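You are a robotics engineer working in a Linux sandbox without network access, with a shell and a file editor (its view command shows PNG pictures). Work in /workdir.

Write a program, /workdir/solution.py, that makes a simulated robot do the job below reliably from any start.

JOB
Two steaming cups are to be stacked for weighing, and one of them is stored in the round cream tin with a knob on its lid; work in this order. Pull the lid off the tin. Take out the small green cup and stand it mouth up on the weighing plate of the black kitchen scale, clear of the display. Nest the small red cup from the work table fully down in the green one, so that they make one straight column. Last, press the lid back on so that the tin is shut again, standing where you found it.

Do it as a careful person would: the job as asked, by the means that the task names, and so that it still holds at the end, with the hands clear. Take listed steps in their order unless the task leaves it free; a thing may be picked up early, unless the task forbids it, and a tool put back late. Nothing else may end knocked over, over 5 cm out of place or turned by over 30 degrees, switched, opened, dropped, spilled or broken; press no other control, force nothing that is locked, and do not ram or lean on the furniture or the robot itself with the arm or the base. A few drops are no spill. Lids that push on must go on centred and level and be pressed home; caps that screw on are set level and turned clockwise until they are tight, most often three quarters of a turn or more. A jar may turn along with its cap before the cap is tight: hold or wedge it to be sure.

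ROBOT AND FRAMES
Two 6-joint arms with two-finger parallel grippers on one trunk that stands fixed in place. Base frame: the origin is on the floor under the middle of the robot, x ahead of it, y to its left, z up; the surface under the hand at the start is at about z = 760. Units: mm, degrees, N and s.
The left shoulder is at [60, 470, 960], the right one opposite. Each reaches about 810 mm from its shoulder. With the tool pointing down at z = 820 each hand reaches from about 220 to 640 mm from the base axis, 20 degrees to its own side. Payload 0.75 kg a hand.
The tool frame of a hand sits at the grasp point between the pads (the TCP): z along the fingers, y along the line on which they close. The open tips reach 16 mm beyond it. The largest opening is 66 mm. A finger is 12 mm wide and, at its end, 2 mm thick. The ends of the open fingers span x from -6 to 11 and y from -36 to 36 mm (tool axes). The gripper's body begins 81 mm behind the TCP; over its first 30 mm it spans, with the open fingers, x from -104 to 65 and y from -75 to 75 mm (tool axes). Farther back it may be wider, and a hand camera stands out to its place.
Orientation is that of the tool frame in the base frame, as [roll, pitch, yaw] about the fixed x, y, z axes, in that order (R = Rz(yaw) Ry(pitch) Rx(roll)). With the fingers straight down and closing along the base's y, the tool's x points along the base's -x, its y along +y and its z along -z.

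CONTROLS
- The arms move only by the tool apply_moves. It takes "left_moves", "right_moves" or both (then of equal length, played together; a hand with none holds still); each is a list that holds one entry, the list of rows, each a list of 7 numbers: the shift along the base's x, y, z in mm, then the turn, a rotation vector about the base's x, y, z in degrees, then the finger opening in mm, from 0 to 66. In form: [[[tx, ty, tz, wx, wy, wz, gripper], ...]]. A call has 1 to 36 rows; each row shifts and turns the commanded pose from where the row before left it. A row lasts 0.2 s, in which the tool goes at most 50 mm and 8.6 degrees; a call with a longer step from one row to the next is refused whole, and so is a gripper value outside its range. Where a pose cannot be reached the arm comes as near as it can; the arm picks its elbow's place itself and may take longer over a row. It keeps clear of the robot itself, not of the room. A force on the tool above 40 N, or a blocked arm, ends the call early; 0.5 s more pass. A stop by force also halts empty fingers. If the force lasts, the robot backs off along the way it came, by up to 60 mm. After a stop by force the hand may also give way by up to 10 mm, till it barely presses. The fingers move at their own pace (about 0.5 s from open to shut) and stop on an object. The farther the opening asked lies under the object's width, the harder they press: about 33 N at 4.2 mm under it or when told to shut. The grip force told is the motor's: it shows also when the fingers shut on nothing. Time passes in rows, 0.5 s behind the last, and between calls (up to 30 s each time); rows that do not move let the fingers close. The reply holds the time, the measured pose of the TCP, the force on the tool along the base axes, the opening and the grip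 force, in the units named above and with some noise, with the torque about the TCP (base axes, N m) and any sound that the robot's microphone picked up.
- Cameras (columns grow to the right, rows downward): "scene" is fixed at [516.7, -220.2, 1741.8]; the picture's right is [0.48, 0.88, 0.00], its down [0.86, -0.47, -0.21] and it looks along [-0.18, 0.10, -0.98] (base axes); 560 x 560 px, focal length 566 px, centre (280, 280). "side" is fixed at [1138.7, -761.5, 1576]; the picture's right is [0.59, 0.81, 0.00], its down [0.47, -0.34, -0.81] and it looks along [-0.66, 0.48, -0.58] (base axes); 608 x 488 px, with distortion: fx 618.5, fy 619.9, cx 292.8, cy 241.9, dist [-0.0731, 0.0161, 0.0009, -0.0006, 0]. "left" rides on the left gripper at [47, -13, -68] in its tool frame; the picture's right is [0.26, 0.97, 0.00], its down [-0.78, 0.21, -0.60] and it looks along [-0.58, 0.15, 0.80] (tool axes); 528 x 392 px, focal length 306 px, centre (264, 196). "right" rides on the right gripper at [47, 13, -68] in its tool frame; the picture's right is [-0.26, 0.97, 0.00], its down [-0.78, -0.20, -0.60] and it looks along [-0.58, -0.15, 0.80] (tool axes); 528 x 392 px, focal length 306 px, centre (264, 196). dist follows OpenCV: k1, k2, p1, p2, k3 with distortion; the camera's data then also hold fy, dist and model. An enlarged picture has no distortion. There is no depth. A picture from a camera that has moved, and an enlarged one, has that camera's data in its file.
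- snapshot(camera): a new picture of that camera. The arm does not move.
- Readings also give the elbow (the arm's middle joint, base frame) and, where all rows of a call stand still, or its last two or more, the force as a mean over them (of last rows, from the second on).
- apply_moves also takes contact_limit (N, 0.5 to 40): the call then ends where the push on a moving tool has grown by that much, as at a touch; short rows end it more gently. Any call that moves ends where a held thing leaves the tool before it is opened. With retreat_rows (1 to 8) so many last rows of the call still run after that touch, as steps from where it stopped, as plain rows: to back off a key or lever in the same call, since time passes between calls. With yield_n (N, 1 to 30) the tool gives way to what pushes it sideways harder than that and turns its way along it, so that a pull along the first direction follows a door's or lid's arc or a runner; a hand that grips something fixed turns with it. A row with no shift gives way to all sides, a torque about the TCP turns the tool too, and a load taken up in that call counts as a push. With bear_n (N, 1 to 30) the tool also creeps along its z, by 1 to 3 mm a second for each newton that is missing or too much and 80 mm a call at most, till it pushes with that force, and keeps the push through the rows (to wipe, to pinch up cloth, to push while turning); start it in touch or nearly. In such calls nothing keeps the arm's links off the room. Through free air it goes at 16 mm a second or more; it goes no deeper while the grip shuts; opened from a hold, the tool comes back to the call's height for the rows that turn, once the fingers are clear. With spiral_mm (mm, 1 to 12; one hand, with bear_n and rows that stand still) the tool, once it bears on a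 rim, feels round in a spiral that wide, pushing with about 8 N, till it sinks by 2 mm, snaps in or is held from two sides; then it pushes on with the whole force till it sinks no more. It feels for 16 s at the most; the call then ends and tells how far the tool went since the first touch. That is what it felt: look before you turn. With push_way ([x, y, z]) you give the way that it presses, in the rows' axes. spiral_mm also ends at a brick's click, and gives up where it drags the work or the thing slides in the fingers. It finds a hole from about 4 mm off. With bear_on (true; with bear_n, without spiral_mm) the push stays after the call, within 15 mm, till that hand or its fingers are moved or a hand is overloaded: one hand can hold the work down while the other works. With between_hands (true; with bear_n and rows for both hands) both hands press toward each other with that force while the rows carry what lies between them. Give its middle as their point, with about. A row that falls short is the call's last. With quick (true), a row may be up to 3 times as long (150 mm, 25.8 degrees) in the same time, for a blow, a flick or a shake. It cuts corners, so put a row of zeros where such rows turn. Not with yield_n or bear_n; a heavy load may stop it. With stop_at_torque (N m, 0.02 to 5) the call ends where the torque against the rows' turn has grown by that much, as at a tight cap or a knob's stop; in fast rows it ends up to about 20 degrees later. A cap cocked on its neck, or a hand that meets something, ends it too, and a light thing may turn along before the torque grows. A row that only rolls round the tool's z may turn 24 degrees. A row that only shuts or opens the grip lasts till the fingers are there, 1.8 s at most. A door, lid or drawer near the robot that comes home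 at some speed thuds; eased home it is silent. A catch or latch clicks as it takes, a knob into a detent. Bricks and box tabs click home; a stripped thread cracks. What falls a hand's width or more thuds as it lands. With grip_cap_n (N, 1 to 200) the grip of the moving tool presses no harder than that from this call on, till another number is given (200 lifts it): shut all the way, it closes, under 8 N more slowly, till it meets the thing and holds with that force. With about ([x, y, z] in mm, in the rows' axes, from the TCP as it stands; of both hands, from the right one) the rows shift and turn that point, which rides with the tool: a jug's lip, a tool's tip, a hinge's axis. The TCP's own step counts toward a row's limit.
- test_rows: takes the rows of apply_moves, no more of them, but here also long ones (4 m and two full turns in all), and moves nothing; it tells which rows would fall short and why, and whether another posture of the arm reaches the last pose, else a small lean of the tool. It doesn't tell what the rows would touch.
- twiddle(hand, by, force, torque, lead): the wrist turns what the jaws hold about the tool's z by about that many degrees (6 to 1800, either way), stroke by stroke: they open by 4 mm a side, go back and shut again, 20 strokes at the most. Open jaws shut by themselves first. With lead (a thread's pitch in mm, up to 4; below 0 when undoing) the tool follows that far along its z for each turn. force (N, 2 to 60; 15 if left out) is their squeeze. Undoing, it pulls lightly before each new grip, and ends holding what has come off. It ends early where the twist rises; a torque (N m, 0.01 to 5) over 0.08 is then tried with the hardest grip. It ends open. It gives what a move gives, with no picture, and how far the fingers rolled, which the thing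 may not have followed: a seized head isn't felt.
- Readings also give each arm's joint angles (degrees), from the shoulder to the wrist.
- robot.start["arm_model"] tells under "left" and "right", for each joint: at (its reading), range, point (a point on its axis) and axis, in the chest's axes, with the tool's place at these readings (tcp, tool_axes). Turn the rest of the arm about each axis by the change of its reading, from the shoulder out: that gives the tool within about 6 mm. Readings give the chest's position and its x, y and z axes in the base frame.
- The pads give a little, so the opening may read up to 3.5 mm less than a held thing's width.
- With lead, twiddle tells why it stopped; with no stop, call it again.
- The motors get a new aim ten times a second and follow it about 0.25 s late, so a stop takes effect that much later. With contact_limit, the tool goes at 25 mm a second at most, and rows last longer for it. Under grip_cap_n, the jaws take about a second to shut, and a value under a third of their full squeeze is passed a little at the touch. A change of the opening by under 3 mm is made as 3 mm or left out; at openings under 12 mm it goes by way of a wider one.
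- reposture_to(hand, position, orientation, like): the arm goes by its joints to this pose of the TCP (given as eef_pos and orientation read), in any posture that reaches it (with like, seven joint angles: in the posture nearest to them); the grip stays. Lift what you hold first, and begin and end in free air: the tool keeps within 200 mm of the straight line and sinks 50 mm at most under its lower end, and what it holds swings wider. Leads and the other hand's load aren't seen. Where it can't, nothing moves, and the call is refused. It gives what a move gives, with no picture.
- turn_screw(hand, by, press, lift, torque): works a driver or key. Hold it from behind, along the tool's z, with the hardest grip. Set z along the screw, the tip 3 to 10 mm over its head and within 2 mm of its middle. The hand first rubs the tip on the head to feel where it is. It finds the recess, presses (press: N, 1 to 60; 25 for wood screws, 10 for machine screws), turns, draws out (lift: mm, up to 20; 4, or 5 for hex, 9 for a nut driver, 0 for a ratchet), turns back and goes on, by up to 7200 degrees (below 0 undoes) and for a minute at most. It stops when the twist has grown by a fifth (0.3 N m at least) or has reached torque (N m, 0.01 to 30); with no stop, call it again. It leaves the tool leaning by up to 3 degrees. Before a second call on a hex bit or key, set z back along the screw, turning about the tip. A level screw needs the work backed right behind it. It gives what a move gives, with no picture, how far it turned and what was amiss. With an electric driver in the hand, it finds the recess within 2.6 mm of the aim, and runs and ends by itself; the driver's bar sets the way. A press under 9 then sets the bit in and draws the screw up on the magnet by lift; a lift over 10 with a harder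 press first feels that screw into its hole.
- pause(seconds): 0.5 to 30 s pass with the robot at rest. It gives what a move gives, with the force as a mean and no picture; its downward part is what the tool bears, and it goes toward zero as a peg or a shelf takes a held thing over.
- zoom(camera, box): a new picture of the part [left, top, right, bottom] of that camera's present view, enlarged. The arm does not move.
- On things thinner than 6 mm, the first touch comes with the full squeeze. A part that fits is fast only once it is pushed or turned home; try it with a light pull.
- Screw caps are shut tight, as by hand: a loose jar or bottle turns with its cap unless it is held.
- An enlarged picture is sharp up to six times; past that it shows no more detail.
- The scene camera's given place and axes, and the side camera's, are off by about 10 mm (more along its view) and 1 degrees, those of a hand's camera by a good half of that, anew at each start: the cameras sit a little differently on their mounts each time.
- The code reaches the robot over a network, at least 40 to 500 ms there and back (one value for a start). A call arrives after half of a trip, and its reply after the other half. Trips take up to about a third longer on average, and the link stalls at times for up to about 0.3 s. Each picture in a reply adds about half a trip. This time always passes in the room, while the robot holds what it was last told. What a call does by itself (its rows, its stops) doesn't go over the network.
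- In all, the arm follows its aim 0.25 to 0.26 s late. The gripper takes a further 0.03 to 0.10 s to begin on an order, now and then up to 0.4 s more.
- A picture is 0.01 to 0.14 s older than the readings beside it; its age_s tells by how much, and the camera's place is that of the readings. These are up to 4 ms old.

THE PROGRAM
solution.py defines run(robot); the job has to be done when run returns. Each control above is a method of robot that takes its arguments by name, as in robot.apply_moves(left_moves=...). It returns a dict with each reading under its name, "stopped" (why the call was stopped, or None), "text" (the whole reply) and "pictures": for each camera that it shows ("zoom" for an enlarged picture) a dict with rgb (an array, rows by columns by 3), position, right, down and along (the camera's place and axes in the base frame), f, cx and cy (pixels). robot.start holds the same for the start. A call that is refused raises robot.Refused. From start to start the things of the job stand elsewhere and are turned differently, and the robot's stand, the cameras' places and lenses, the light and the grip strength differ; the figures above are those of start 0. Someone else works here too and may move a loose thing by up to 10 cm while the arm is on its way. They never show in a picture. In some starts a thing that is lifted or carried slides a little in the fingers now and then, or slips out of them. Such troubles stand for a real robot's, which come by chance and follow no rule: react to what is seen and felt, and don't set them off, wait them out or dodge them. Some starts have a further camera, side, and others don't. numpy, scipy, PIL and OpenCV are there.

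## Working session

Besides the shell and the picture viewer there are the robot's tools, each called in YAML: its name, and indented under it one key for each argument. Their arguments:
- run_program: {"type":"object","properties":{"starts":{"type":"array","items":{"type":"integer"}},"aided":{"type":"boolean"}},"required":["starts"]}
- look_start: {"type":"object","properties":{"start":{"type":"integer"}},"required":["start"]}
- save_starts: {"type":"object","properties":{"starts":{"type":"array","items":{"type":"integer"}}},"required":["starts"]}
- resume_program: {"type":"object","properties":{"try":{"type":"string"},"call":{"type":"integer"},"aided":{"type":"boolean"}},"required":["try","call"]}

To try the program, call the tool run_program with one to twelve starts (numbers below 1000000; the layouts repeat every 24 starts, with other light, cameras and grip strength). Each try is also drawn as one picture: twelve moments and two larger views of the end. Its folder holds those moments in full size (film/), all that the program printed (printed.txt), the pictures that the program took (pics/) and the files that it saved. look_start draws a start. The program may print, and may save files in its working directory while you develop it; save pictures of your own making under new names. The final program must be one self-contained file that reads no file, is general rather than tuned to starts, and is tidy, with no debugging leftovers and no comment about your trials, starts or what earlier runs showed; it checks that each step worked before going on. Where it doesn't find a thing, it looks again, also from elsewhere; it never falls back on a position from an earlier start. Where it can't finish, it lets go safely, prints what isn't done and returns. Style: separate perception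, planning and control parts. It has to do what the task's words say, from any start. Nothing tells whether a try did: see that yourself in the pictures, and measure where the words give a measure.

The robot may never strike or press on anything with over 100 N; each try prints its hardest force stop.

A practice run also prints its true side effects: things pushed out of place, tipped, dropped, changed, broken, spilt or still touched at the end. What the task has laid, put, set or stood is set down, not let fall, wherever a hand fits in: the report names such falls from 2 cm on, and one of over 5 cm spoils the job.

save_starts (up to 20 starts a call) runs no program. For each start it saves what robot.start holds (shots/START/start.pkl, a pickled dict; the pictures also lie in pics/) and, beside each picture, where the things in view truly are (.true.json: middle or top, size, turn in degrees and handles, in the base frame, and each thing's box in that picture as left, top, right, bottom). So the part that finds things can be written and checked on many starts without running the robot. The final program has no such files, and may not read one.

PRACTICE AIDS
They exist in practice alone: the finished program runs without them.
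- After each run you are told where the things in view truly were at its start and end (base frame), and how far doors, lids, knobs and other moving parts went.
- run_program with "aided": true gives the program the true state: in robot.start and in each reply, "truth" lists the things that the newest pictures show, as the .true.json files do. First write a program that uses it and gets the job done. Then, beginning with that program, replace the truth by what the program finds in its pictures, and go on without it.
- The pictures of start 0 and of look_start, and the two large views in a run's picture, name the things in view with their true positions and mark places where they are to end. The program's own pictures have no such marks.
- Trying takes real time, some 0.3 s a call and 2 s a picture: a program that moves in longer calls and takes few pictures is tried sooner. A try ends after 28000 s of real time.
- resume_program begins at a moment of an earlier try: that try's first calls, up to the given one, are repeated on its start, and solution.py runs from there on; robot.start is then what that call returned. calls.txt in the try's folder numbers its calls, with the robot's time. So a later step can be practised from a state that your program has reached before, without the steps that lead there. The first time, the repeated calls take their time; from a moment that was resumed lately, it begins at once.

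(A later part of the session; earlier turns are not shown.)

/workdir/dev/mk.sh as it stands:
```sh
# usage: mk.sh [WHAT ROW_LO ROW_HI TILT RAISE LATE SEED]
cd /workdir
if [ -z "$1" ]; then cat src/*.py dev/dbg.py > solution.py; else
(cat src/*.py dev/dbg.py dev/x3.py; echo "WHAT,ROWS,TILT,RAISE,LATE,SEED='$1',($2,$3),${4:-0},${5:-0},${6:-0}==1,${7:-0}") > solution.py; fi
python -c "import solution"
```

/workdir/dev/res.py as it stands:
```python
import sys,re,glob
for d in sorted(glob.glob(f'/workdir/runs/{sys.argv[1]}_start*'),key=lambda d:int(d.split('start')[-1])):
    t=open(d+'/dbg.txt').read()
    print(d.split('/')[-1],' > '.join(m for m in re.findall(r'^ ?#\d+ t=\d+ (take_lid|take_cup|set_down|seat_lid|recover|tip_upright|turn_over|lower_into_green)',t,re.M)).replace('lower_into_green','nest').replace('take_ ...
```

run_program:
  starts: [45,46,47,48]
  aided: true

```text
start 45: the program ran to its end; ended at 260 s after 209 calls; force stops 0; side effects: none; picture: runs/033_start45/film.png
truly, at the start (base frame, mm): sample tin middle [449.0, -210.0, 800.0], turned -90.0 degrees; kitchen scale pan top [467.0, -10.0, 778.0], turned -90.0 degrees; steaming cup middle [401.0, 135.0, 775.0], turned 96.0 degrees; lid middle [449.0, -210.0, 848.0], turned -90.0 degrees; kitchen scale tare button middle [363.0, -65.0, 779.0], slid to -0.0 (shut 0.0, open 2.0); kitchen scale middle [449.0, -10.0, 769.0], turned -90.0 degrees; raw noodle nest middle [467.0, 405.0, 769.0]
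truly, at the end (base frame, mm): sample tin middle [431.0, -182.0, 800.0], turned -90.0 degrees; steaming cup middle [469.0, -17.0, 793.0], turned -123.0 degrees; kitchen scale pan top [467.0, -10.0, 778.0], turned -90.0 degrees; steaming cup middle [469.0, -17.0, 804.0], turned -179.0 degrees; cup top [469.0, -17.0, 782.0], turned -123.0 degrees; raw noodle nest middle [407.0, 463.0, 769.0]; raw noodle nest middle [423.0, 564.0, 769.0]; die cap middle [520.0, 532.0, 797.0], turned -127.0 degrees; raw noodle nest middle [467.0, 405.0, 769.0]; raw noodle nest middle [501.0, 527.0, 768.0]; mesh steaming mat middle [505.0, 506.0, 767.0], its own corners [[421.0, 657.0, 774.0], [369.0, 394.0, 774.0], [639.0, 412.0, 765.0], [643.0, 644.0, 773.0]], 100% lying open; bamboo tray middle [526.0, 499.0, 765.0], turned -57.0 degrees; raw noodle nest middle [490.0, 622.0, 770.0]; noodle press barrel middle [555.0, 505.0, 799.0], turned -127.0 degrees; lid middle [431.0, -182.0, 848.0], turned -78.0 degrees; noodle press plunger middle [589.0, 478.0, 800.0], turned -127.0 degrees
truly, parts that move: kitchen scale tare button slides from 0 (shut) to 2 (open) mm: -0 at the start, -0 to -0 on the way, -0 at the end; dial turns from 0 (shut) to 355 (open) degrees: 0 at the start, 0 to 0 on the way, 0 at the end
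Trying home [ 427. -184.  841.] | Trying home [ 427. -183.  841.] | Trying DROP lid [ 491.3 -387.5  878. ] cup[469,-17,793] cup[469,-17,804]/1 lid[490,-387,78 | forced | The job is done.

start 46: the program ran to its end; ended at 313 s after 233 calls; force stops 0; side effects: none; picture: runs/033_start46/film.png
truly, at the start (base frame, mm): sample tin middle [331.0, -360.0, 800.0], turned -90.0 degrees; kitchen scale pan top [349.0, -160.0, 778.0], turned -90.0 degrees; steaming cup middle [284.0, -23.0, 775.0], turned -89.0 degrees; die cap middle [370.0, 382.0, 797.0], turned -127.0 degrees; lid middle [331.0, -360.0, 848.0], turned -90.0 degrees; raw noodle nest middle [432.0, 471.0, 770.0]; raw noodle nest middle [340.0, 472.0, 770.0]; noodle press barrel middle [405.0, 355.0, 799.0], turned -127.0 degrees; raw noodle nest middle [351.0, 377.0, 768.0]; mesh steaming mat middle [355.0, 356.0, 767.0], its own corners [[271.0, 507.0, 774.0], [219.0, 244.0, 774.0], [489.0, 262.0, 765.0], [493.0, 494.0, 773.0]], 100% lying open; noodle press plunger middle [439.0, 328.0, 800.0], turned -127.0 degrees; bamboo tray middle [376.0, 349.0, 765.0], turned -57.0 degrees; raw noodle nest middle [273.0, 414.0, 769.0]; raw noodle nest middle [257.0, 313.0, 769.0]; raw noodle nest middle [317.0, 255.0, 769.0]; kitchen scale tare button middle [245.0, -215.0, 779.0], slid to -0.0 (shut 0.0, open 2.0)
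truly, at the end (base frame, mm): sample tin middle [312.0, -328.0, 800.0], turned -90.0 degrees; steaming cup middle [356.0, -154.0, 793.0], turned -51.0 degrees; kitchen scale pan top [349.0, -160.0, 778.0], turned -90.0 degrees; steaming cup middle [356.0, -154.0, 803.0], turned -105.0 degrees; cup top [356.0, -154.0, 782.0], turned -51.0 degrees; lid middle [312.0, -328.0, 848.0], turned -84.0 degrees; die cap middle [370.0, 382.0, 797.0], turned -127.0 degrees; raw noodle nest middle [340.0, 472.0, 770.0]; raw noodle nest middle [273.0, 414.0, 769.0]; raw noodle nest middle [351.0, 377.0, 768.0]; raw noodle nest middle [432.0, 471.0, 770.0]; mesh steaming mat middle [355.0, 356.0, 767.0], its own corners [[271.0, 507.0, 774.0], [219.0, 244.0, 774.0], [489.0, 262.0, 765.0], [493.0, 494.0, 773.0]], 100% lying open; noodle press barrel middle [405.0, 355.0, 799.0], turned -127.0 degrees; bamboo tray middle [376.0, 349.0, 765.0], turned -57.0 degrees; raw noodle nest middle [257.0, 313.0, 769.0]; noodle press plunger middle [439.0, 328.0, 800.0], turned -127.0 degrees
truly, parts that move: kitchen scale tare button slides from 0 (shut) to 2 (open) mm: -0 at the start, -0 to -0 on the way, -0 at the end; dial turns from 0 (shut) to 355 (open) degrees: 0 at the start, 0 to 0 on the way, 0 at the end
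Trying home [ 309. -331.  840.] | Trying home [ 310. -331.  840.] | Trying DROP lid [ 315.1 -367.8  900.5] cup[356,-154,793] cup[356,-154,803] lid[317,-364,85 | forced | The job is done.

start 47: the program ran to its end; ended at 351 s after 245 calls; force stops 0; side effects: none; picture: runs/033_start47/film.png
truly, at the start (base frame, mm): sample tin middle [341.0, -110.0, 800.0], turned -90.0 degrees; kitchen scale pan top [359.0, 90.0, 778.0], turned -90.0 degrees; steaming cup middle [434.0, 279.0, 775.0], turned -142.0 degrees; lid middle [341.0, -110.0, 848.0], turned -90.0 degrees; kitchen scale tare button middle [255.0, 35.0, 779.0], slid to -0.0 (shut 0.0, open 2.0); kitchen scale middle [341.0, 90.0, 769.0], turned -90.0 degrees
truly, at the end (base frame, mm): sample tin middle [366.0, -133.0, 800.0], turned -91.0 degrees; steaming cup middle [362.0, 92.0, 793.0], turned -13.0 degrees; kitchen scale pan top [359.0, 90.0, 778.0], turned -90.0 degrees; steaming cup middle [362.0, 92.0, 805.0], turned -165.0 degrees; cup top [362.0, 92.0, 782.0], turned -13.0 degrees; raw noodle nest middle [317.0, 505.0, 769.0]; noodle press barrel middle [405.0, 605.0, 799.0], turned -127.0 degrees; raw noodle nest middle [257.0, 563.0, 769.0]; die cap middle [370.0, 632.0, 797.0], turned -127.0 degrees; noodle press plunger middle [440.0, 578.0, 800.0], turned -127.0 degrees; mesh steaming mat middle [355.0, 606.0, 767.0], its own corners [[271.0, 757.0, 774.0], [219.0, 494.0, 774.0], [490.0, 512.0, 765.0], [494.0, 744.0, 773.0]], 100% lying open; bamboo tray middle [376.0, 599.0, 765.0], turned -57.0 degrees; raw noodle nest middle [351.0, 627.0, 768.0]; raw noodle nest middle [273.0, 664.0, 769.0]; raw noodle nest middle [340.0, 722.0, 770.0]; raw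 noodle nest middle [433.0, 721.0, 770.0]
truly, parts that move: kitchen scale tare button slides from 0 (shut) to 2 (open) mm: -0 at the start, -0 to -0 on the way, -0 at the end; dial turns from 0 (shut) to 355 (open) degrees: 0 at the start, 0 to 0 on the way, 0 at the end
Trying home [ 367. -140.  837.] | Trying home [ 367. -139.  837.] | Trying DROP lid [ 343.8 -159.   897. ] cup[362,92,793] cup[362,92,805]/1 lid[343,-191,827] | forced | The job is done.

start 48: the program ran to its end; ended at 392 s after 238 calls; force stops 0; side effects: none; picture: runs/033_start48/film.png
truly, at the start (base frame, mm): sample tin middle [526.0, -360.0, 800.0], turned -90.0 degrees; kitchen scale pan top [544.0, -160.0, 778.0], turned -90.0 degrees; steaming cup middle [403.0, 39.0, 775.0], turned -106.0 degrees; lid middle [526.0, -360.0, 848.0], turned -90.0 degrees; kitchen scale tare button middle [440.0, -215.0, 779.0], slid to -0.0 (shut 0.0, open 2.0); kitchen scale middle [526.0, -160.0, 769.0], turned -90.0 degrees; raw noodle nest middle [317.0, 255.0, 769.0]; noodle press plunger middle [439.0, 328.0, 800.0], turned -127.0 degrees; noodle press barrel middle [405.0, 355.0, 799.0], turned -127.0 degrees; raw noodle nest middle [257.0, 313.0, 769.0]; bamboo tray middle [376.0, 349.0, 765.0], turned -57.0 degrees; mesh steaming mat middle [355.0, 356.0, 767.0], its own corners [[271.0, 507.0, 774.0], [219.0, 244.0, 774.0], [489.0, 262.0, 765.0], [493.0, 494.0, 773.0]], 100% lying open; die cap middle [370.0, 382.0, 797.0], turned -127.0 degrees; raw noodle nest middle [351.0, 377.0, 768.0]
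truly, at the end (base frame, mm): sample tin middle [510.0, -334.0, 800.0], turned -90.0 degrees; steaming cup middle [544.0, -160.0, 793.0], turned -98.0 degrees; kitchen scale pan top [544.0, -160.0, 778.0], turned -90.0 degrees; steaming cup middle [544.0, -160.0, 803.0], turned -152.0 degrees; cup top [544.0, -160.0, 782.0], turned -98.0 degrees; die cap middle [370.0, 382.0, 797.0], turned -127.0 degrees; raw noodle nest middle [340.0, 472.0, 770.0]; raw noodle nest middle [273.0, 414.0, 769.0]; raw noodle nest middle [351.0, 377.0, 768.0]; raw noodle nest middle [432.0, 471.0, 770.0]; lid middle [510.0, -334.0, 848.0], turned -81.0 degrees; noodle press barrel middle [405.0, 355.0, 799.0], turned -127.0 degrees; mesh steaming mat middle [355.0, 356.0, 767.0], its own corners [[271.0, 507.0, 774.0], [219.0, 244.0, 774.0], [489.0, 262.0, 765.0], [493.0, 494.0, 773.0]], 100% lying open; bamboo tray middle [376.0, 349.0, 765.0], turned -57.0 degrees; raw noodle nest middle [257.0, 313.0, 769.0]; noodle press plunger middle [439.0, 328.0, 800.0], turned -127.0 degrees
truly, parts that move: kitchen scale tare button slides from 0 (shut) to 2 (open) mm: -0 at the start, -0 to -0 on the way, -0 at the end
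Trying home [ 504. -332.  840.] | Trying home [ 505. -332.  840.] | stopped in row 3 (right hand): the held thing left the tool; the commanded pose i | Trying DROP lid [ 516.7 -535.5  871.2] cup[544,-160,793] cup[544,-160,803] lid[515,-537,78 | forced | The job is done.
```

```bash
cd /workdir && python dev/res.py 033 | cut -c1-250; grep -h DROP runs/033_*/dbg.txt; for s in 45 46 47 48; do grep -E "heard|pressed|SHUT" runs/033_start$s/dbg.txt | tail -6 | tr '\n' ' ' | cut -c1-400; echo; done
```

```text
033_start45 lid > set > cup > set > cup > nest > lid > seat_lid > recover > lid > seat_lid
033_start46 lid > set > cup > set > cup > nest > lid > seat_lid > recover > lid > set > lid > seat_lid
033_start47 lid > set > cup > set > cup > nest > lid > seat_lid > recover > lid > set > lid > seat_lid
033_start48 lid > set > cup > set > cup > nest > lid > seat_lid > recover > lid > seat_lid > recover > lid > seat_lid
Trying DROP lid [ 491.3 -387.5  878. ] cup[469,-17,793] cup[469,-17,804]/1 lid[490,-387,782]
Trying DROP lid [ 315.1 -367.8  900.5] cup[356,-154,793] cup[356,-154,803] lid[317,-364,857]/12
Trying DROP lid [ 343.8 -159.   897. ] cup[362,92,793] cup[362,92,805]/1 lid[343,-191,827]/55
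Trying DROP lid [ 516.7 -535.5  871.2] cup[544,-160,793] cup[544,-160,803] lid[515,-537,782]
SHUT [  51.6 -217.5  -67.4] 0.0 SHUT [  41.9 -174.1  -66.9] 0.0   heard 186 : snap    pressed [ 2.3  2.7 20.6] [ 453.2 -211.6  871.8] True    pressed [ 0.4 -2.5 22.7] [ 432.9 -183.5  872. ] True SHUT [-18.9  27.6   0.9] 0.0 

  heard 219 : snap    pressed [-2.2 -2.  26.3] [ 336.7 -361.   868.2] True   heard 222 : pop   heard 223 : snap    pressed [ 1.5 -0.4 22.4] [ 315.7 -330.6  868.1] True SHUT [-18.4  31.1   1.4] 0.0 

  heard 222 : snap    pressed [-0.4  0.2 22. ] [ 346.2 -105.3  867.7] True   heard 228 : pop   heard 229 : snap    pressed [-2.5  0.9 22.5] [ 369.6 -131.8  867.7] True SHUT [ 26.5 -24.1   1. ] 0.0 

SHUT [ -13.4 -202.2  -65.6] 0.0 SHUT [ -10.5 -177.2  -66.3] 0.0   heard 215 : snap    pressed [ 6.2  2.9 21.6] [ 531.9 -360.6  868. ] True    pressed [ 1.2 -1.6 23.4] [ 512.7 -332.4  867.9] True SHUT [-15.2  26.5   0.6] 0.0 
```

```bash
cd /workdir && sh dev/mk.sh red 12 22 0 0 0
```

```text
(no output)
```

run_program:
  starts: [49,50,51,52,53]
  aided: true

```text
start 49: the program ran to its end; ended at 294 s after 237 calls; force stops 0; side effects: none; picture: runs/034_start49/film.png
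truly, at the start (base frame, mm): sample tin middle [546.0, -360.0, 800.0], turned -90.0 degrees; kitchen scale pan top [564.0, -160.0, 778.0], turned -90.0 degrees; steaming cup middle [495.0, 14.0, 775.0], turned -45.0 degrees; lid middle [546.0, -360.0, 848.0], turned -90.0 degrees; kitchen scale tare button middle [460.0, -215.0, 779.0], slid to -0.0 (shut 0.0, open 2.0); kitchen scale middle [546.0, -160.0, 769.0], turned -90.0 degrees; raw noodle nest middle [317.0, 255.0, 769.0]; noodle press plunger middle [439.0, 328.0, 800.0], turned -127.0 degrees; noodle press barrel middle [405.0, 355.0, 799.0], turned -127.0 degrees; raw noodle nest middle [257.0, 313.0, 769.0]; bamboo tray middle [376.0, 349.0, 765.0], turned -57.0 degrees; mesh steaming mat middle [355.0, 356.0, 767.0], its own corners [[271.0, 507.0, 774.0], [219.0, 244.0, 774.0], [490.0, 262.0, 765.0], [494.0, 494.0, 773.0]], 100% lying open
truly, at the end (base frame, mm): sample tin middle [551.0, -360.0, 800.0], turned -91.0 degrees; steaming cup middle [569.0, -160.0, 793.0], turned -88.0 degrees; kitchen scale pan top [564.0, -160.0, 778.0], turned -90.0 degrees; steaming cup middle [569.0, -161.0, 805.0], turned -19.0 degrees; cup top [569.0, -160.0, 782.0], turned -88.0 degrees; noodle press barrel middle [405.0, 355.0, 799.0], turned -127.0 degrees; mesh steaming mat middle [355.0, 356.0, 767.0], its own corners [[271.0, 507.0, 774.0], [219.0, 244.0, 774.0], [490.0, 262.0, 765.0], [494.0, 494.0, 773.0]], 100% lying open; lid middle [551.0, -360.0, 848.0], turned -66.0 degrees; bamboo tray middle [376.0, 349.0, 765.0], turned -57.0 degrees; raw noodle nest middle [257.0, 313.0, 769.0]; noodle press plunger middle [439.0, 328.0, 800.0], turned -127.0 degrees; raw noodle nest middle [317.0,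 255.0, 769.0]; kitchen scale tare button middle [460.0, -215.0, 779.0], slid to -0.0 (shut 0.0, open 2.0)
truly, parts that move: kitchen scale tare button slides from 0 (shut) to 2 (open) mm: -0 at the start, -0 to -0 on the way, -0 at the end; dial turns from 0 (shut) to 355 (open) degrees: 0 at the start, 0 to 0 on the way, 0 at the end
Trying DROP red [ 570.6 -165.3  837.1] cup[570,-162,793] cup[570,-162,805]/1 | forced | stopped in row 7 (right hand): the held thing left the tool; the commanded pose i | The job is done.

start 50: the program ran to its end; ended at 251 s after 197 calls; force stops 0; side effects: none; picture: runs/034_start50/film.png
truly, at the start (base frame, mm): sample tin middle [450.0, -245.0, 800.0], turned -90.0 degrees; kitchen scale pan top [468.0, -45.0, 778.0], turned -90.0 degrees; steaming cup middle [513.0, 185.0, 775.0], turned 84.0 degrees; lid middle [450.0, -245.0, 848.0], turned -90.0 degrees; kitchen scale tare button middle [364.0, -100.0, 779.0], slid to -0.0 (shut 0.0, open 2.0); kitchen scale middle [450.0, -45.0, 769.0], turned -90.0 degrees
truly, at the end (base frame, mm): sample tin middle [452.0, -245.0, 800.0], turned -91.0 degrees; steaming cup middle [468.0, -57.0, 793.0], turned -113.0 degrees; kitchen scale pan top [468.0, -45.0, 778.0], turned -90.0 degrees; steaming cup middle [468.0, -57.0, 804.0], turned 149.0 degrees; cup top [468.0, -57.0, 782.0], turned -113.0 degrees; die cap middle [370.0, 582.0, 797.0], turned -127.0 degrees; noodle press barrel middle [405.0, 555.0, 799.0], turned -127.0 degrees; raw noodle nest middle [317.0, 455.0, 769.0]; raw noodle nest middle [257.0, 513.0, 769.0]; noodle press plunger middle [440.0, 528.0, 800.0], turned -127.0 degrees; mesh steaming mat middle [355.0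, 556.0, 767.0], its own corners [[271.0, 707.0, 774.0], [219.0, 444.0, 774.0], [490.0, 462.0, 765.0], [494.0, 694.0, 773.0]], 100% lying open; raw noodle nest middle [351.0, 577.0, 768.0]; bamboo tray middle [376.0, 549.0, 765.0], turned -57.0 degrees; raw noodle nest middle [273.0, 614.0, 769.0]; lid middle [452.0, -245.0, 848.0], turned -90.0 degrees; raw noodle nest middle [340.0, 672.0, 770.0]
truly, parts that move: kitchen scale tare button slides from 0 (shut) to 2 (open) mm: -0 at the start, -0 to -0 on the way, -0 at the end
Trying DROP red [492.2   5.7 857.4] cup[470,-58,793] cup[494,14,793] lid[453,-487,782] | forced | The job is done.

start 51: the program ran to its end; ended at 262 s after 179 calls; force stops 0; side effects: none; picture: runs/034_start51/film.png
truly, at the start (base frame, mm): sample tin middle [338.0, -110.0, 800.0], turned -90.0 degrees; kitchen scale pan top [356.0, 90.0, 778.0], turned -90.0 degrees; steaming cup middle [314.0, 236.0, 775.0], turned 65.0 degrees; lid middle [338.0, -110.0, 848.0], turned -90.0 degrees; kitchen scale middle [338.0, 90.0, 769.0], turned -90.0 degrees; kitchen scale tare button middle [252.0, 35.0, 779.0], slid to -0.0 (shut 0.0, open 2.0)
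truly, at the end (base frame, mm): sample tin middle [338.0, -110.0, 800.0], turned -90.0 degrees; steaming cup middle [366.0, 84.0, 793.0], turned -54.0 degrees; kitchen scale pan top [356.0, 90.0, 778.0], turned -90.0 degrees; steaming cup middle [314.0, 236.0, 775.0], turned 65.0 degrees; cup top [366.0, 84.0, 782.0], turned -54.0 degrees; raw noodle nest middle [317.0, 505.0, 769.0]; raw noodle nest middle [257.0, 563.0, 769.0]; noodle press barrel middle [405.0, 605.0, 799.0], turned -127.0 degrees; die cap middle [370.0, 632.0, 797.0], turned -127.0 degrees; noodle press plunger middle [440.0, 578.0, 800.0], turned -127.0 degrees; lid middle [369.0, -338.0, 782.0], turned -119.0 degrees; mesh steaming mat middle [355.0, 606.0, 767.0], its own corners [[271.0, 757.0, 774.0], [219.0, 494.0, 774.0], [490.0, 512.0, 765.0], [494.0, 744.0, 773.0]], 100% lying open; bamboo tray middle [376.0, 599.0, 765.0], turned -57.0 degrees; raw noodle nest middle [351.0, 627.0, 768.0]; raw noodle nest middle [273.0, 664.0, 769.0]; raw noodle nest middle [340.0, 722.0, 770.0]
truly, parts that move: kitchen scale tare button slides from 0 (shut) to 2 (open) mm: -0 at the start, -0 to -0 on the way, -0 at the end; dial turns from 0 (shut) to 355 (open) degrees: 0 at the start, 0 to 0 on the way, 0 at the end
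the red cup is not to be found | Not done: nest the red cup in the green one; press the lid back on the tin

start 52: the program ran to its end; ended at 437 s after 260 calls; force stops 0; side effects: none; picture: runs/034_start52/film.png
truly, at the start (base frame, mm): sample tin middle [411.0, -160.0, 800.0], turned -90.0 degrees; kitchen scale pan top [429.0, 40.0, 778.0], turned -90.0 degrees; steaming cup middle [470.0, 184.0, 775.0], turned -154.0 degrees; kitchen scale tare button middle [325.0, -15.0, 779.0], slid to -0.0 (shut 0.0, open 2.0); kitchen scale middle [411.0, 40.0, 769.0], turned -90.0 degrees; lid middle [411.0, -160.0, 848.0], turned -90.0 degrees; raw noodle nest middle [367.0, 455.0, 769.0]
truly, at the end (base frame, mm): sample tin middle [412.0, -159.0, 800.0], turned -90.0 degrees; steaming cup middle [436.0, 56.0, 793.0], turned -118.0 degrees; kitchen scale pan top [429.0, 40.0, 778.0], turned -90.0 degrees; steaming cup middle [436.0, 56.0, 803.0], turned 161.0 degrees; cup top [436.0, 56.0, 782.0], turned -118.0 degrees; raw noodle nest middle [307.0, 513.0, 769.0]; raw noodle nest middle [367.0, 455.0, 769.0]; die cap middle [420.0, 582.0, 797.0], turned -127.0 degrees; noodle press barrel middle [455.0, 555.0, 799.0], turned -127.0 degrees; raw noodle nest middle [401.0, 577.0, 768.0]; mesh steaming mat middle [405.0, 556.0, 767.0], its own corners [[321.0, 707.0, 774.0], [269.0, 444.0, 774.0], [540.0, 462.0, 765.0], [544.0, 694.0, 773.0]], 100% lying open; bamboo tray middle [426.0, 549.0, 765.0], turned -57.0 degrees; noodle press plunger middle [490.0, 528.0, 800.0], turned -127.0 degrees; lid middle [413.0, -159.0, 847.0], turned -92.0 degrees
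truly, parts that move: kitchen scale tare button slides from 0 (shut) to 2 (open) mm: -0 at the start, -0 to -0 on the way, -0 at the end; dial turns from 0 (shut) to 355 (open) degrees: 0 at the start, 0 to 0 on the way, 0 at the end
Trying DROP red [435.9  59.  862.1] cup[432,56,793] cup[432,60,812]/27 lid[441,-378,782] | forced | The job is done.

start 53: the program ran to its end; ended at 285 s after 208 calls; force stops 0; side effects: none; picture: runs/034_start53/film.png
truly, at the start (base frame, mm): sample tin middle [450.0, -126.0, 800.0], turned -90.0 degrees; kitchen scale pan top [468.0, 74.0, 778.0], turned -90.0 degrees; steaming cup middle [432.0, 214.0, 775.0], turned 150.0 degrees; lid middle [450.0, -126.0, 848.0], turned -90.0 degrees; kitchen scale tare button middle [364.0, 19.0, 779.0], slid to -0.0 (shut 0.0, open 2.0); kitchen scale middle [450.0, 74.0, 769.0], turned -90.0 degrees; raw noodle nest middle [317.0, 455.0, 769.0]; noodle press plunger middle [440.0, 528.0, 800.0], turned -127.0 degrees
truly, at the end (base frame, mm): sample tin middle [451.0, -125.0, 800.0], turned -91.0 degrees; steaming cup middle [467.0, 70.0, 793.0], turned -22.0 degrees; kitchen scale pan top [468.0, 74.0, 778.0], turned -90.0 degrees; steaming cup middle [467.0, 70.0, 804.0], turned 160.0 degrees; cup top [467.0, 70.0, 782.0], turned -22.0 degrees; die cap middle [370.0, 582.0, 797.0], turned -127.0 degrees; noodle press barrel middle [405.0, 555.0, 799.0], turned -127.0 degrees; raw noodle nest middle [317.0, 455.0, 769.0]; raw noodle nest middle [257.0, 513.0, 769.0]; noodle press plunger middle [440.0, 528.0, 800.0], turned -127.0 degrees; raw noodle nest middle [351.0, 577.0, 768.0]; mesh steaming mat middle [355.0, 556.0, 767.0], its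 own corners [[271.0, 707.0, 774.0], [219.0, 444.0, 774.0], [490.0, 462.0, 765.0], [494.0, 694.0, 773.0]], 100% lying open; bamboo tray middle [376.0, 549.0, 765.0], turned -57.0 degrees; raw noodle nest middle [273.0, 614.0, 769.0]; raw noodle nest middle [340.0, 672.0, 770.0]; raw noodle nest middle [433.0, 671.0, 770.0]
truly, parts that move: kitchen scale tare button slides from 0 (shut) to 2 (open) mm: -0 at the start, -0 to -0 on the way, -0 at the end
Trying DROP red [470.5  70.2 832.9] cup[471,65,793] cup[471,65,804] lid[463,-353,782] | forced | The job is done.
```

```bash
cd /workdir && python dev/res.py 034 | cut -c1-250; grep -h DROP runs/034_*/dbg.txt
```

```text
034_start49 lid > set > cup > set > cup > nest > recover > cup > nest > lid > seat_lid > recover > lid > seat_lid
034_start50 lid > set > cup > set > cup > nest > recover > cup > nest > lid > seat_lid
034_start51 lid > set > cup > set > recover > recover > recover > recover
034_start52 lid > set > cup > set > cup > nest > recover > cup > nest > lid > seat_lid
034_start53 lid > set > cup > set > cup > nest > recover > cup > nest > lid > seat_lid
Trying DROP red [ 570.6 -165.3  837.1] cup[570,-162,793] cup[570,-162,805]/1
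Trying DROP red [492.2   5.7 857.4] cup[470,-58,793] cup[494,14,793] lid[453,-487,782]
Trying DROP red [435.9  59.  862.1] cup[432,56,793] cup[432,60,812]/27 lid[441,-378,782]
Trying DROP red [470.5  70.2 832.9] cup[471,65,793] cup[471,65,804] lid[463,-353,782]
```

```bash
cd /workdir; ls; ls runs | tail -5; cat runs/034_start51/dbg.txt | tail -60; wc -l src/*
```

```text
dev
pics
runs
shots
solution.py
src
start0
view
034_start49
034_start50
034_start51
034_start52
034_start53
   gap -2.0 True F [-0.5 -1.4 22.2]
#43 t=60 open_tin
 #43 t=60 locate lid
     fit #45 lid [ 373.  -337.6  797.6] d [ 2.4 -6.   0.6] ax [-0.2  0.3] /0 1.00 0.87 
     fit #45 lid [ 373.  -337.6  797.6] d [ 0.5  2.4 -1.4] ax [-0.2  0.3] /0 1.00 0.86 
     fit #45 lid [ 373.  -337.6  797.6] d [ 15.5   4.9 -34.4] ax [-0.2  0.3] /0 1.00 0.88 
   at [ 372.5 -336.8  797.5] /0.0 right skew [4.2 2.1 0. ]  tin[338,-110,800] cup[314,236,775] lid[369,-338,782]
#45 t=61 place_green
 #45 t=61 locate green
     fit #47 green [ 340.7 -102.5  790.6] d [-1.9  0.5  1.6] ax [0.5 0.8] /1 1.00 0.93 
     fit #47 green [ 340.7 -102.5  790.6] d [ -1.8  -2.5 -11.4] ax [0.5 0.8] /1 1.00 0.92 
   at [ 341.6 -101.2  791.2] /0.3 right skew [4.3 1.5 0. ]  tin[338,-110,800] cup[338,-110,779] cup[314,236,775] lid[369,-338,782] ale[338,90,769]
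 #47 t=64 survey_plate green
     scale #49 (array([349.7,  97. , 778. ]), 'ag 0.81')
   plate [361.3  95.8 778. ] tin[338,-110,800] cup[338,-110,779] cup[314,236,775] lid[369,-338,782]
 #49 t=68 take_cup green right
 #49 t=68 locate green
     fit #51 green [ 341.8 -101.7  791.2] d [ 0.2 -0.5  0.1] ax [0.4 0.6] /1 1.00 0.91 
     fit #51 green [ 341.7 -101.7  791.3] d [ -0.8  -1.7 -10.7] ax [0.4 0.6] /1 1.00 0.92 
   at [ 342.2 -101.1  791.6] /0.5 right skew [4.3 1.1 0. ]  tin[338,-110,800] cup[338,-110,779] cup[314,236,775] lid[369,-338,782] ale[338,90,769]
     fit #51 tin [ 341.9 -101.5  837.8] d [-0.3 -0.4 -2.2] ax [-0.8 -0.5] /1 0.88 0.94 
 #51 t=72 locate_tin right
     fit #53 tin [ 339.7 -100.8  837.7] d [-2.   0.8 -0.1] ax [-0.5 -0.6] /1 0.83 0.94 
     fit #53 tin [ 339.7 -100.8  837.7] d [-5.3 -5.8 -2.3] ax [-0.5 -0.6] /1 0.83 0.94 
     fit #53 green [ 340.  -100.3  790.7] d [-2.2  0.8 -0.9] ax [0.6 0.5] /1 1.00 0.98 
     fit #57 green [337.6 -99.6 790.5] d [-2.8  0.3 -0.4] ax [0.7 0.5] /1 0.78 0.87 
     fit #59 green [337.5 -99.9 790.4] d [-0.3 -0.4 -0.3] ax [0.3 0.3] /0 0.83 0.83 
     fit #65 green [343.4 -96.1 810.1] d [-0.3  0.9 -0.8] ax [20.2  7. ] /22 0.60 0.70 
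     fit #65 green [343.4 -96.1 810.1] d [-0.3  0.9 -0.8] ax [20.2  6.9] /22 0.60 0.74 
   load [  1.6 -25.6  13. ] [  1.4 -21.5] w 2.1 tin[338,-110,800] cup[338,-109,801]/22 cup[314,236,775] ale[338,90,769] lid[369,-338,782]
 #65 t=90 set_down right
     fit #69 green [361.6  94.7 827.7] d [ 0.3  0.  -0.1] ax [1.3 0.3] /1 0.60 0.65 
     fit #69 green [361.5  94.6 827.8] d [ 0.2 -0.1  0. ] ax [1.4 0.3] /1 0.60 0.81 
   load [  1.9 -25.7  12.9] [  2.5 -21.9] w 1.8 tin[338,-110,800] cup[366,81,816]/3 cup[314,236,775] ale[338,90,769]
   gap -1.9 True F [1.1 2.2 8.7]
#80 t=113 place_green
 #80 t=113 locate green
     fit #89 green [367.3  84.1 809.8] d [  6.7 -14.3   4.4] ax [-0.1 -0.3] /0 1.00 0.89 
     fit #89 green [367.4  84.1 809.7] d [-10.1   6.6   7.7] ax [-0.2 -0.3] /0 1.00 0.91 
   at [367.   83.5 809.8] /0.0 left skew [-0.3 -0.1  0. ]  tin[338,-110,800] cup[366,84,793] cup[314,236,775] ale[338,90,769] lid[369,-338,782]
 #89 t=132 survey_plate green
     scale #91 (array([350.4,  97.2, 778. ]), 'ag 0.85')
   plate [357.4  88.2 778. ] tin[338,-110,800] cup[366,84,793] cup[314,236,775] lid[369,-338,782]
#91 t=136 nest_red
 #91 t=136 locate red
Setback: the red cup is not to be found
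 #112 t=166 recover
#112 t=166 nest_red
 #112 t=166 locate red
Setback: the red cup is not to be found
 #134 t=197 recover
#134 t=197 nest_red
 #134 t=197 locate red
Setback: the red cup is not to be found
 #156 t=228 recover
#156 t=228 nest_red
 #156 t=228 locate red
Setback: the red cup is not to be found
 #178 t=260 recover
Not done: nest the red cup in the green one; press the lid back on the tin
   87 src/a_head.py
   73 src/b_view.py
   71 src/c1_mount.py
  167 src/c2_fit.py
  155 src/c3_find.py
  196 src/d1_plan.py
  155 src/d2_arm.py
  144 src/e_hand.py
  439 src/f_job.py
 1487 total
```

```bash
cd /workdir; cat src/a_head.py src/b_view.py src/c1_mount.py
```

```text
"""Opens the tin, stands its green cup on the scale, nests the red cup in it and shuts the tin.

Lengths are in mm and angles in degrees, in the robot's base frame. A cup's or the tin's
place is the middle of its rim; the lid's place is the middle of its knob.
"""
import re
from contextlib import suppress

import cv2
import numpy as np
from scipy import ndimage
from scipy.optimize import least_squares
from scipy.spatial.transform import Rotation

UP = np.array([0.0, 0.0, 1.0])
FLAT = np.array([1.0, 1.0, 0.0])
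CIRCLE = np.array([[np.cos(angle), np.sin(angle), 0.0] for angle in np.radians(np.arange(0, 360, 3))])

TOOL_DOWN = np.diag([-1.0, 1.0, -1.0])
FINGERTIP = np.array([2.5, 0.0, 16.0])
OPEN = 66.0
WRIST = 200.0
LINK = 303.0
EASY_REACH, FULL_REACH = 575.0, 586.0
STANDING_REACH, TAKING_REACH = 655.0, 680.0

TABLE = 760.0
SCALE_HALF = np.array([110.0, 85.0, 0.0])
SCALE_HEIGHT = 18.0
PLATE_SHIFT = 18.0
DISPLAY_CENTRE, DISPLAY_HALF = np.array([-86.0, 0.0, 0.0]), np.array([13.0, 31.0, 1.0])
CUP_RADIUS, CUP_HEIGHT, CUP_SLOPE, NEST_STEP = 30.0, 29.0, 21.5, 11.0
TIN_RADIUS, TIN_HEIGHT = 63.5, 80.0
LID_RADIUS, LID_HEIGHT, LID_OVERLAP = 66.0, 39.0, 14.0
PINCH_FORCE, PINCH_DEPTH = 20.0, {"green": 13.0, "red": 9.0}
LID_PRESS = 34.0
OFF_CENTRE, TIN_LEEWAY = 22.0, 10.0
LYING, MOUTH_DOWN = 42.0, 120.0

CUPS = ("red", "green")
NAMES = {"red": "the red cup", "green": "the green cup", "lid": "the lid", "tin": "the tin"}
RADII = {"red": CUP_RADIUS, "green": CUP_RADIUS, "lid": LID_RADIUS, "tin": TIN_RADIUS}
SIZES = {"red": CUP_HEIGHT, "green": CUP_HEIGHT, "lid": LID_HEIGHT}
HEIGHTS = {"red": [TABLE + 30], "green": [TABLE + 30], "tin": [TABLE + TIN_HEIGHT],
           "lid": [TABLE + 105, TABLE + 39, TABLE + 72]}
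LEAST_WIDTH = {"red": 0.9, "green": 0.9, "lid": 6.0}


class Setback(Exception):
    """A step did not go as planned, and is to be taken up again from what is seen."""


class Missing(Setback):
    """A whole search has been in vain."""


def turn(vector):
    """Rotation matrix of a rotation vector."""
    return cv2.Rodrigues(np.radians(np.asarray(vector, float)))[0]


def turn_vector(matrix):
    return Rotation.from_matrix(matrix).as_rotvec(degrees=True)


def unit(vector):
    vector = np.asarray(vector, float)
    return vector / np.maximum(np.linalg.norm(vector, axis=-1, keepdims=True), 1e-9)


def tilt_to(axis, start=UP):
    """The least rotation that takes the unit vector start to axis."""
    cross = np.cross(start, axis)
    return turn(unit(cross) * np.degrees(np.arctan2(np.linalg.norm(cross), np.dot(start, axis))))


def apart(first, second):
    """Level distance between points."""
    return np.linalg.norm((np.asarray(first) - second)[..., :2], axis=-1)


def at_height(point, height):
    return np.r_[point[:2], height]


# ---------------------------------------------------------------- perception


class View:
    """A picture with the pinhole model and pose of its camera."""

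    def __init__(self, picture, position=None, axes=None):
        self.f, self.centre = picture["f"], np.array([picture["cx"], picture["cy"]]) - 0.5
        self.rgb = np.ascontiguousarray(picture["rgb"])
        if picture.get("dist") is not None:
            (cx, cy), f = self.centre, self.f
            lens = np.array([[f, 0, cx], [0, picture.get("fy", f), cy], [0, 0, 1]])
            self.rgb = cv2.undistort(self.rgb, lens, np.array(picture["dist"]), None,
                                     np.array([[f, 0, cx], [0, f, cy], [0, 0, 1]]))
        self.position = np.array(picture["position"] if position is None else position, float)
        self.axes = np.array([picture[k] for k in ("right", "down", "along")]).T if axes is None else axes
        self.size = np.array(self.rgb.shape[1::-1])
        self.hidden = np.zeros(self.rgb.shape[:2], bool)

    def project(self, points):
        local = (np.asarray(points, float) - self.position) @ self.axes
        return self.centre + self.f * local[..., :2] / np.maximum(local[..., 2:], 1.0)

    def ray(self, pixels):
        flat = (np.asarray(pixels, float) - self.centre) / self.f
        return np.concatenate([flat, np.ones_like(flat[..., :1])], -1) @ self.axes.T

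    def on_level(self, pixels, height):
        ray = self.ray(pixels)
        return self.position + ray * (height - self.position[2]) / np.minimum(ray[..., 2:], -1e-3)

    def pixels_per_mm(self, point):
        return self.f / max((np.asarray(point) - self.position) @ self.axes[:, 2], 1.0)

    def shows(self, pixels, margin=2):
        inside = np.all((pixels >= margin) & (pixels <= self.size - 1 - margin), -1)
        at = np.clip(np.rint(pixels), 0, self.size - 1).astype(int)
        return inside & ~self.hidden[at[..., 1], at[..., 0]]

    def hide(self, points):
        """Marks what the convex hull of the points covers."""
        hull = cv2.convexHull(np.rint(self.project(points).clip(-4000, 4000)).astype(np.int32))
        mask = cv2.fillConvexPoly(np.zeros(self.hidden.shape, np.uint8), hull, 1)
        self.hidden |= cv2.dilate(mask, np.ones((9, 9), np.uint8)) > 0


def sample(image, pixels):
    """Bilinear values of an image at an array of pixels."""
    grid = np.asarray(pixels, np.float32).reshape(-1, pixels.shape[-2], 2)
    values = cv2.remap(image, grid, None, cv2.INTER_LINEAR, borderMode=cv2.BORDER_REPLICATE)
    return values.reshape(pixels.shape[:-1] + image.shape[2:])


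def smooth(image, sigma):
    return cv2.GaussianBlur(np.asarray(image, np.float32), (0, 0), sigma)


def fall(field, pixels, normals, half=1.0):
    """How much a field falls outward across the points; of colours, how much they change."""
    along = normals[..., ::-1] * [1, -1]
    drop = sum(sample(field, pixels + k * along - half * normals) - sample(field, pixels + k * along + half * normals)
               for k in (-1.5, 0, 1.5)) / 3
    return np.linalg.norm(drop, axis=-1) if field.ndim == 3 else drop


def find_edges(field, pixels, normals, reach):
    """The strongest edge within reach along each normal: its pixels and strengths."""
    offsets = np.arange(-reach - 0.5, reach + 0.6, 0.5)
    drop = fall(field, pixels[:, None] + normals[:, None] * offsets[:, None], normals[:, None])
    best = (drop * (1 - 0.4 * (offsets / reach) ** 2))[:, 1:-1].argmax(1) + 1
    before, peak, after = (drop[np.arange(len(best)), best + k] for k in (-1, 0, 1))
    bend = np.minimum(before - 2 * peak + after, -1e-9)
    found = offsets[best] + 0.5 * np.clip(0.5 * (before - after) / bend, -1, 1)
    return pixels + normals * found[:, None], np.where(peak >= np.maximum(before, after), peak, 0)


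def finger_edges(width):
    """The outline of both fingers as their camera sees it: segments in the tool frame."""
    edges = []
    for side in (-1, 1):
        for start, end in (([13.8, 16.1, -16], [7.8, 2.9, 14]), ([6, 0, 16], [-1, 0, 16]),
                           ([-3.1, 0.2, 14], [-18.7, 4.5, -29])):
            edges.append([(np.array(p) + [0, width / 2, 0]) * [1, side, 1] for p in (start, end)])
    return np.array(edges)


def finger_hulls(width):
    """Convex pieces that cover both fingers, in the tool frame."""
    tip = [[7.4, 0, 16], [7.4, 2, 16], [-2.4, 0, 16], [-2.4, 2, 16]]
    waist = [[16, 21, -27], [21, 4, -27], [-18, 4, -27], [-14, 21, -27]]
    root = [[22, 29, -38], [24, 34, -45], [22, 5, -38], [26, 5, -52], [-26, 6, -52], [-22, 27, -52]]
    return [(np.array(piece) + [0, width / 2, 0]) * [1, side, 1]
            for piece in (tip + waist, waist + root) for side in (-1, 1)]


class Mount:
    """Where a hand's camera sits in the tool frame, measured on the fingers that it shows."""

    def __init__(self, picture, position, rotation):
        given = View(picture)
        self.given = (rotation.T @ (given.position - position), rotation.T @ given.axes)
        self.position, self.axes = self.given
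        self.brightest = 0.0
        self.pictures, self.measured = 0, False

    def add(self, picture, width):
        """Takes a picture of the open fingers; over several, the background turns light."""
        self.pictures += 1
        view = View(picture, *self.given)
        grey = smooth(view.rgb.mean(2), 0.8)
        self.brightest = np.maximum(self.brightest, grey / np.percentile(grey, 85))
        dark = -np.minimum(self.brightest, 1.0).astype(np.float32)
        edges = finger_edges(width)
        steps = np.linspace(0, 1, 12)[:, None]
        points = edges[:, :1] * (1 - steps) + edges[:, 1:] * steps
        sides = np.sign(edges[:, :1, 1:2])

        def outline(change):
            view.position, view.axes = self.given[0] + change[:3], turn(change[3:]) @ self.given[1]
            pixels = view.project(points)
            normals = unit(pixels[:, -1:] - pixels[:, :1])[..., ::-1] * [-1, 1] * sides
            return pixels.reshape(-1, 2), np.broadcast_to(normals, pixels.shape).reshape(-1, 2)

        shifts = np.mgrid[-15:15.1:1.5, -15:15.1:1.5, -18:18.1:3].reshape(3, -1).T
        normals = outline(np.zeros(6))[1]
        scores = np.clip(fall(dark, view.project(points.reshape(-1, 3) - shifts[:, None]), normals, 4), -0.3, 0.3)
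        change = np.r_[shifts[scores.mean(1).argmax()], 0, 0, 0]
        for reach in (9, 5, 2.5):
            found, strength = find_edges(dark, *outline(change), reach)
            used = (strength > 0.06) & view.shows(found)

            def misfit(x):
                pixels, normals = outline(x)
                return np.r_[((found - pixels) * normals).sum(1) * used, x / [20, 20, 20, 1, 1, 1]]
            change = least_squares(misfit, change, loss="soft_l1", f_scale=0.4, max_nfev=15).x
        agree = (used & (np.abs(misfit(change)[:-6]) < 1.0)).reshape(6, -1).mean(1)
        if agree.min() >= 0.5 and agree.mean() >= 0.8:
            self.position, self.axes = self.given[0] + change[:3], turn(change[3:]) @ self.given[1]
            self.measured = True

    def view(self, picture, position, rotation, width):
        """The picture as a view in the base frame, with the fingers masked."""
        view = View(picture, position + rotation @ self.position, rotation @ self.axes)
        for hull in finger_hulls(width):
            view.hide(position + hull @ rotation.T)
        return view
```

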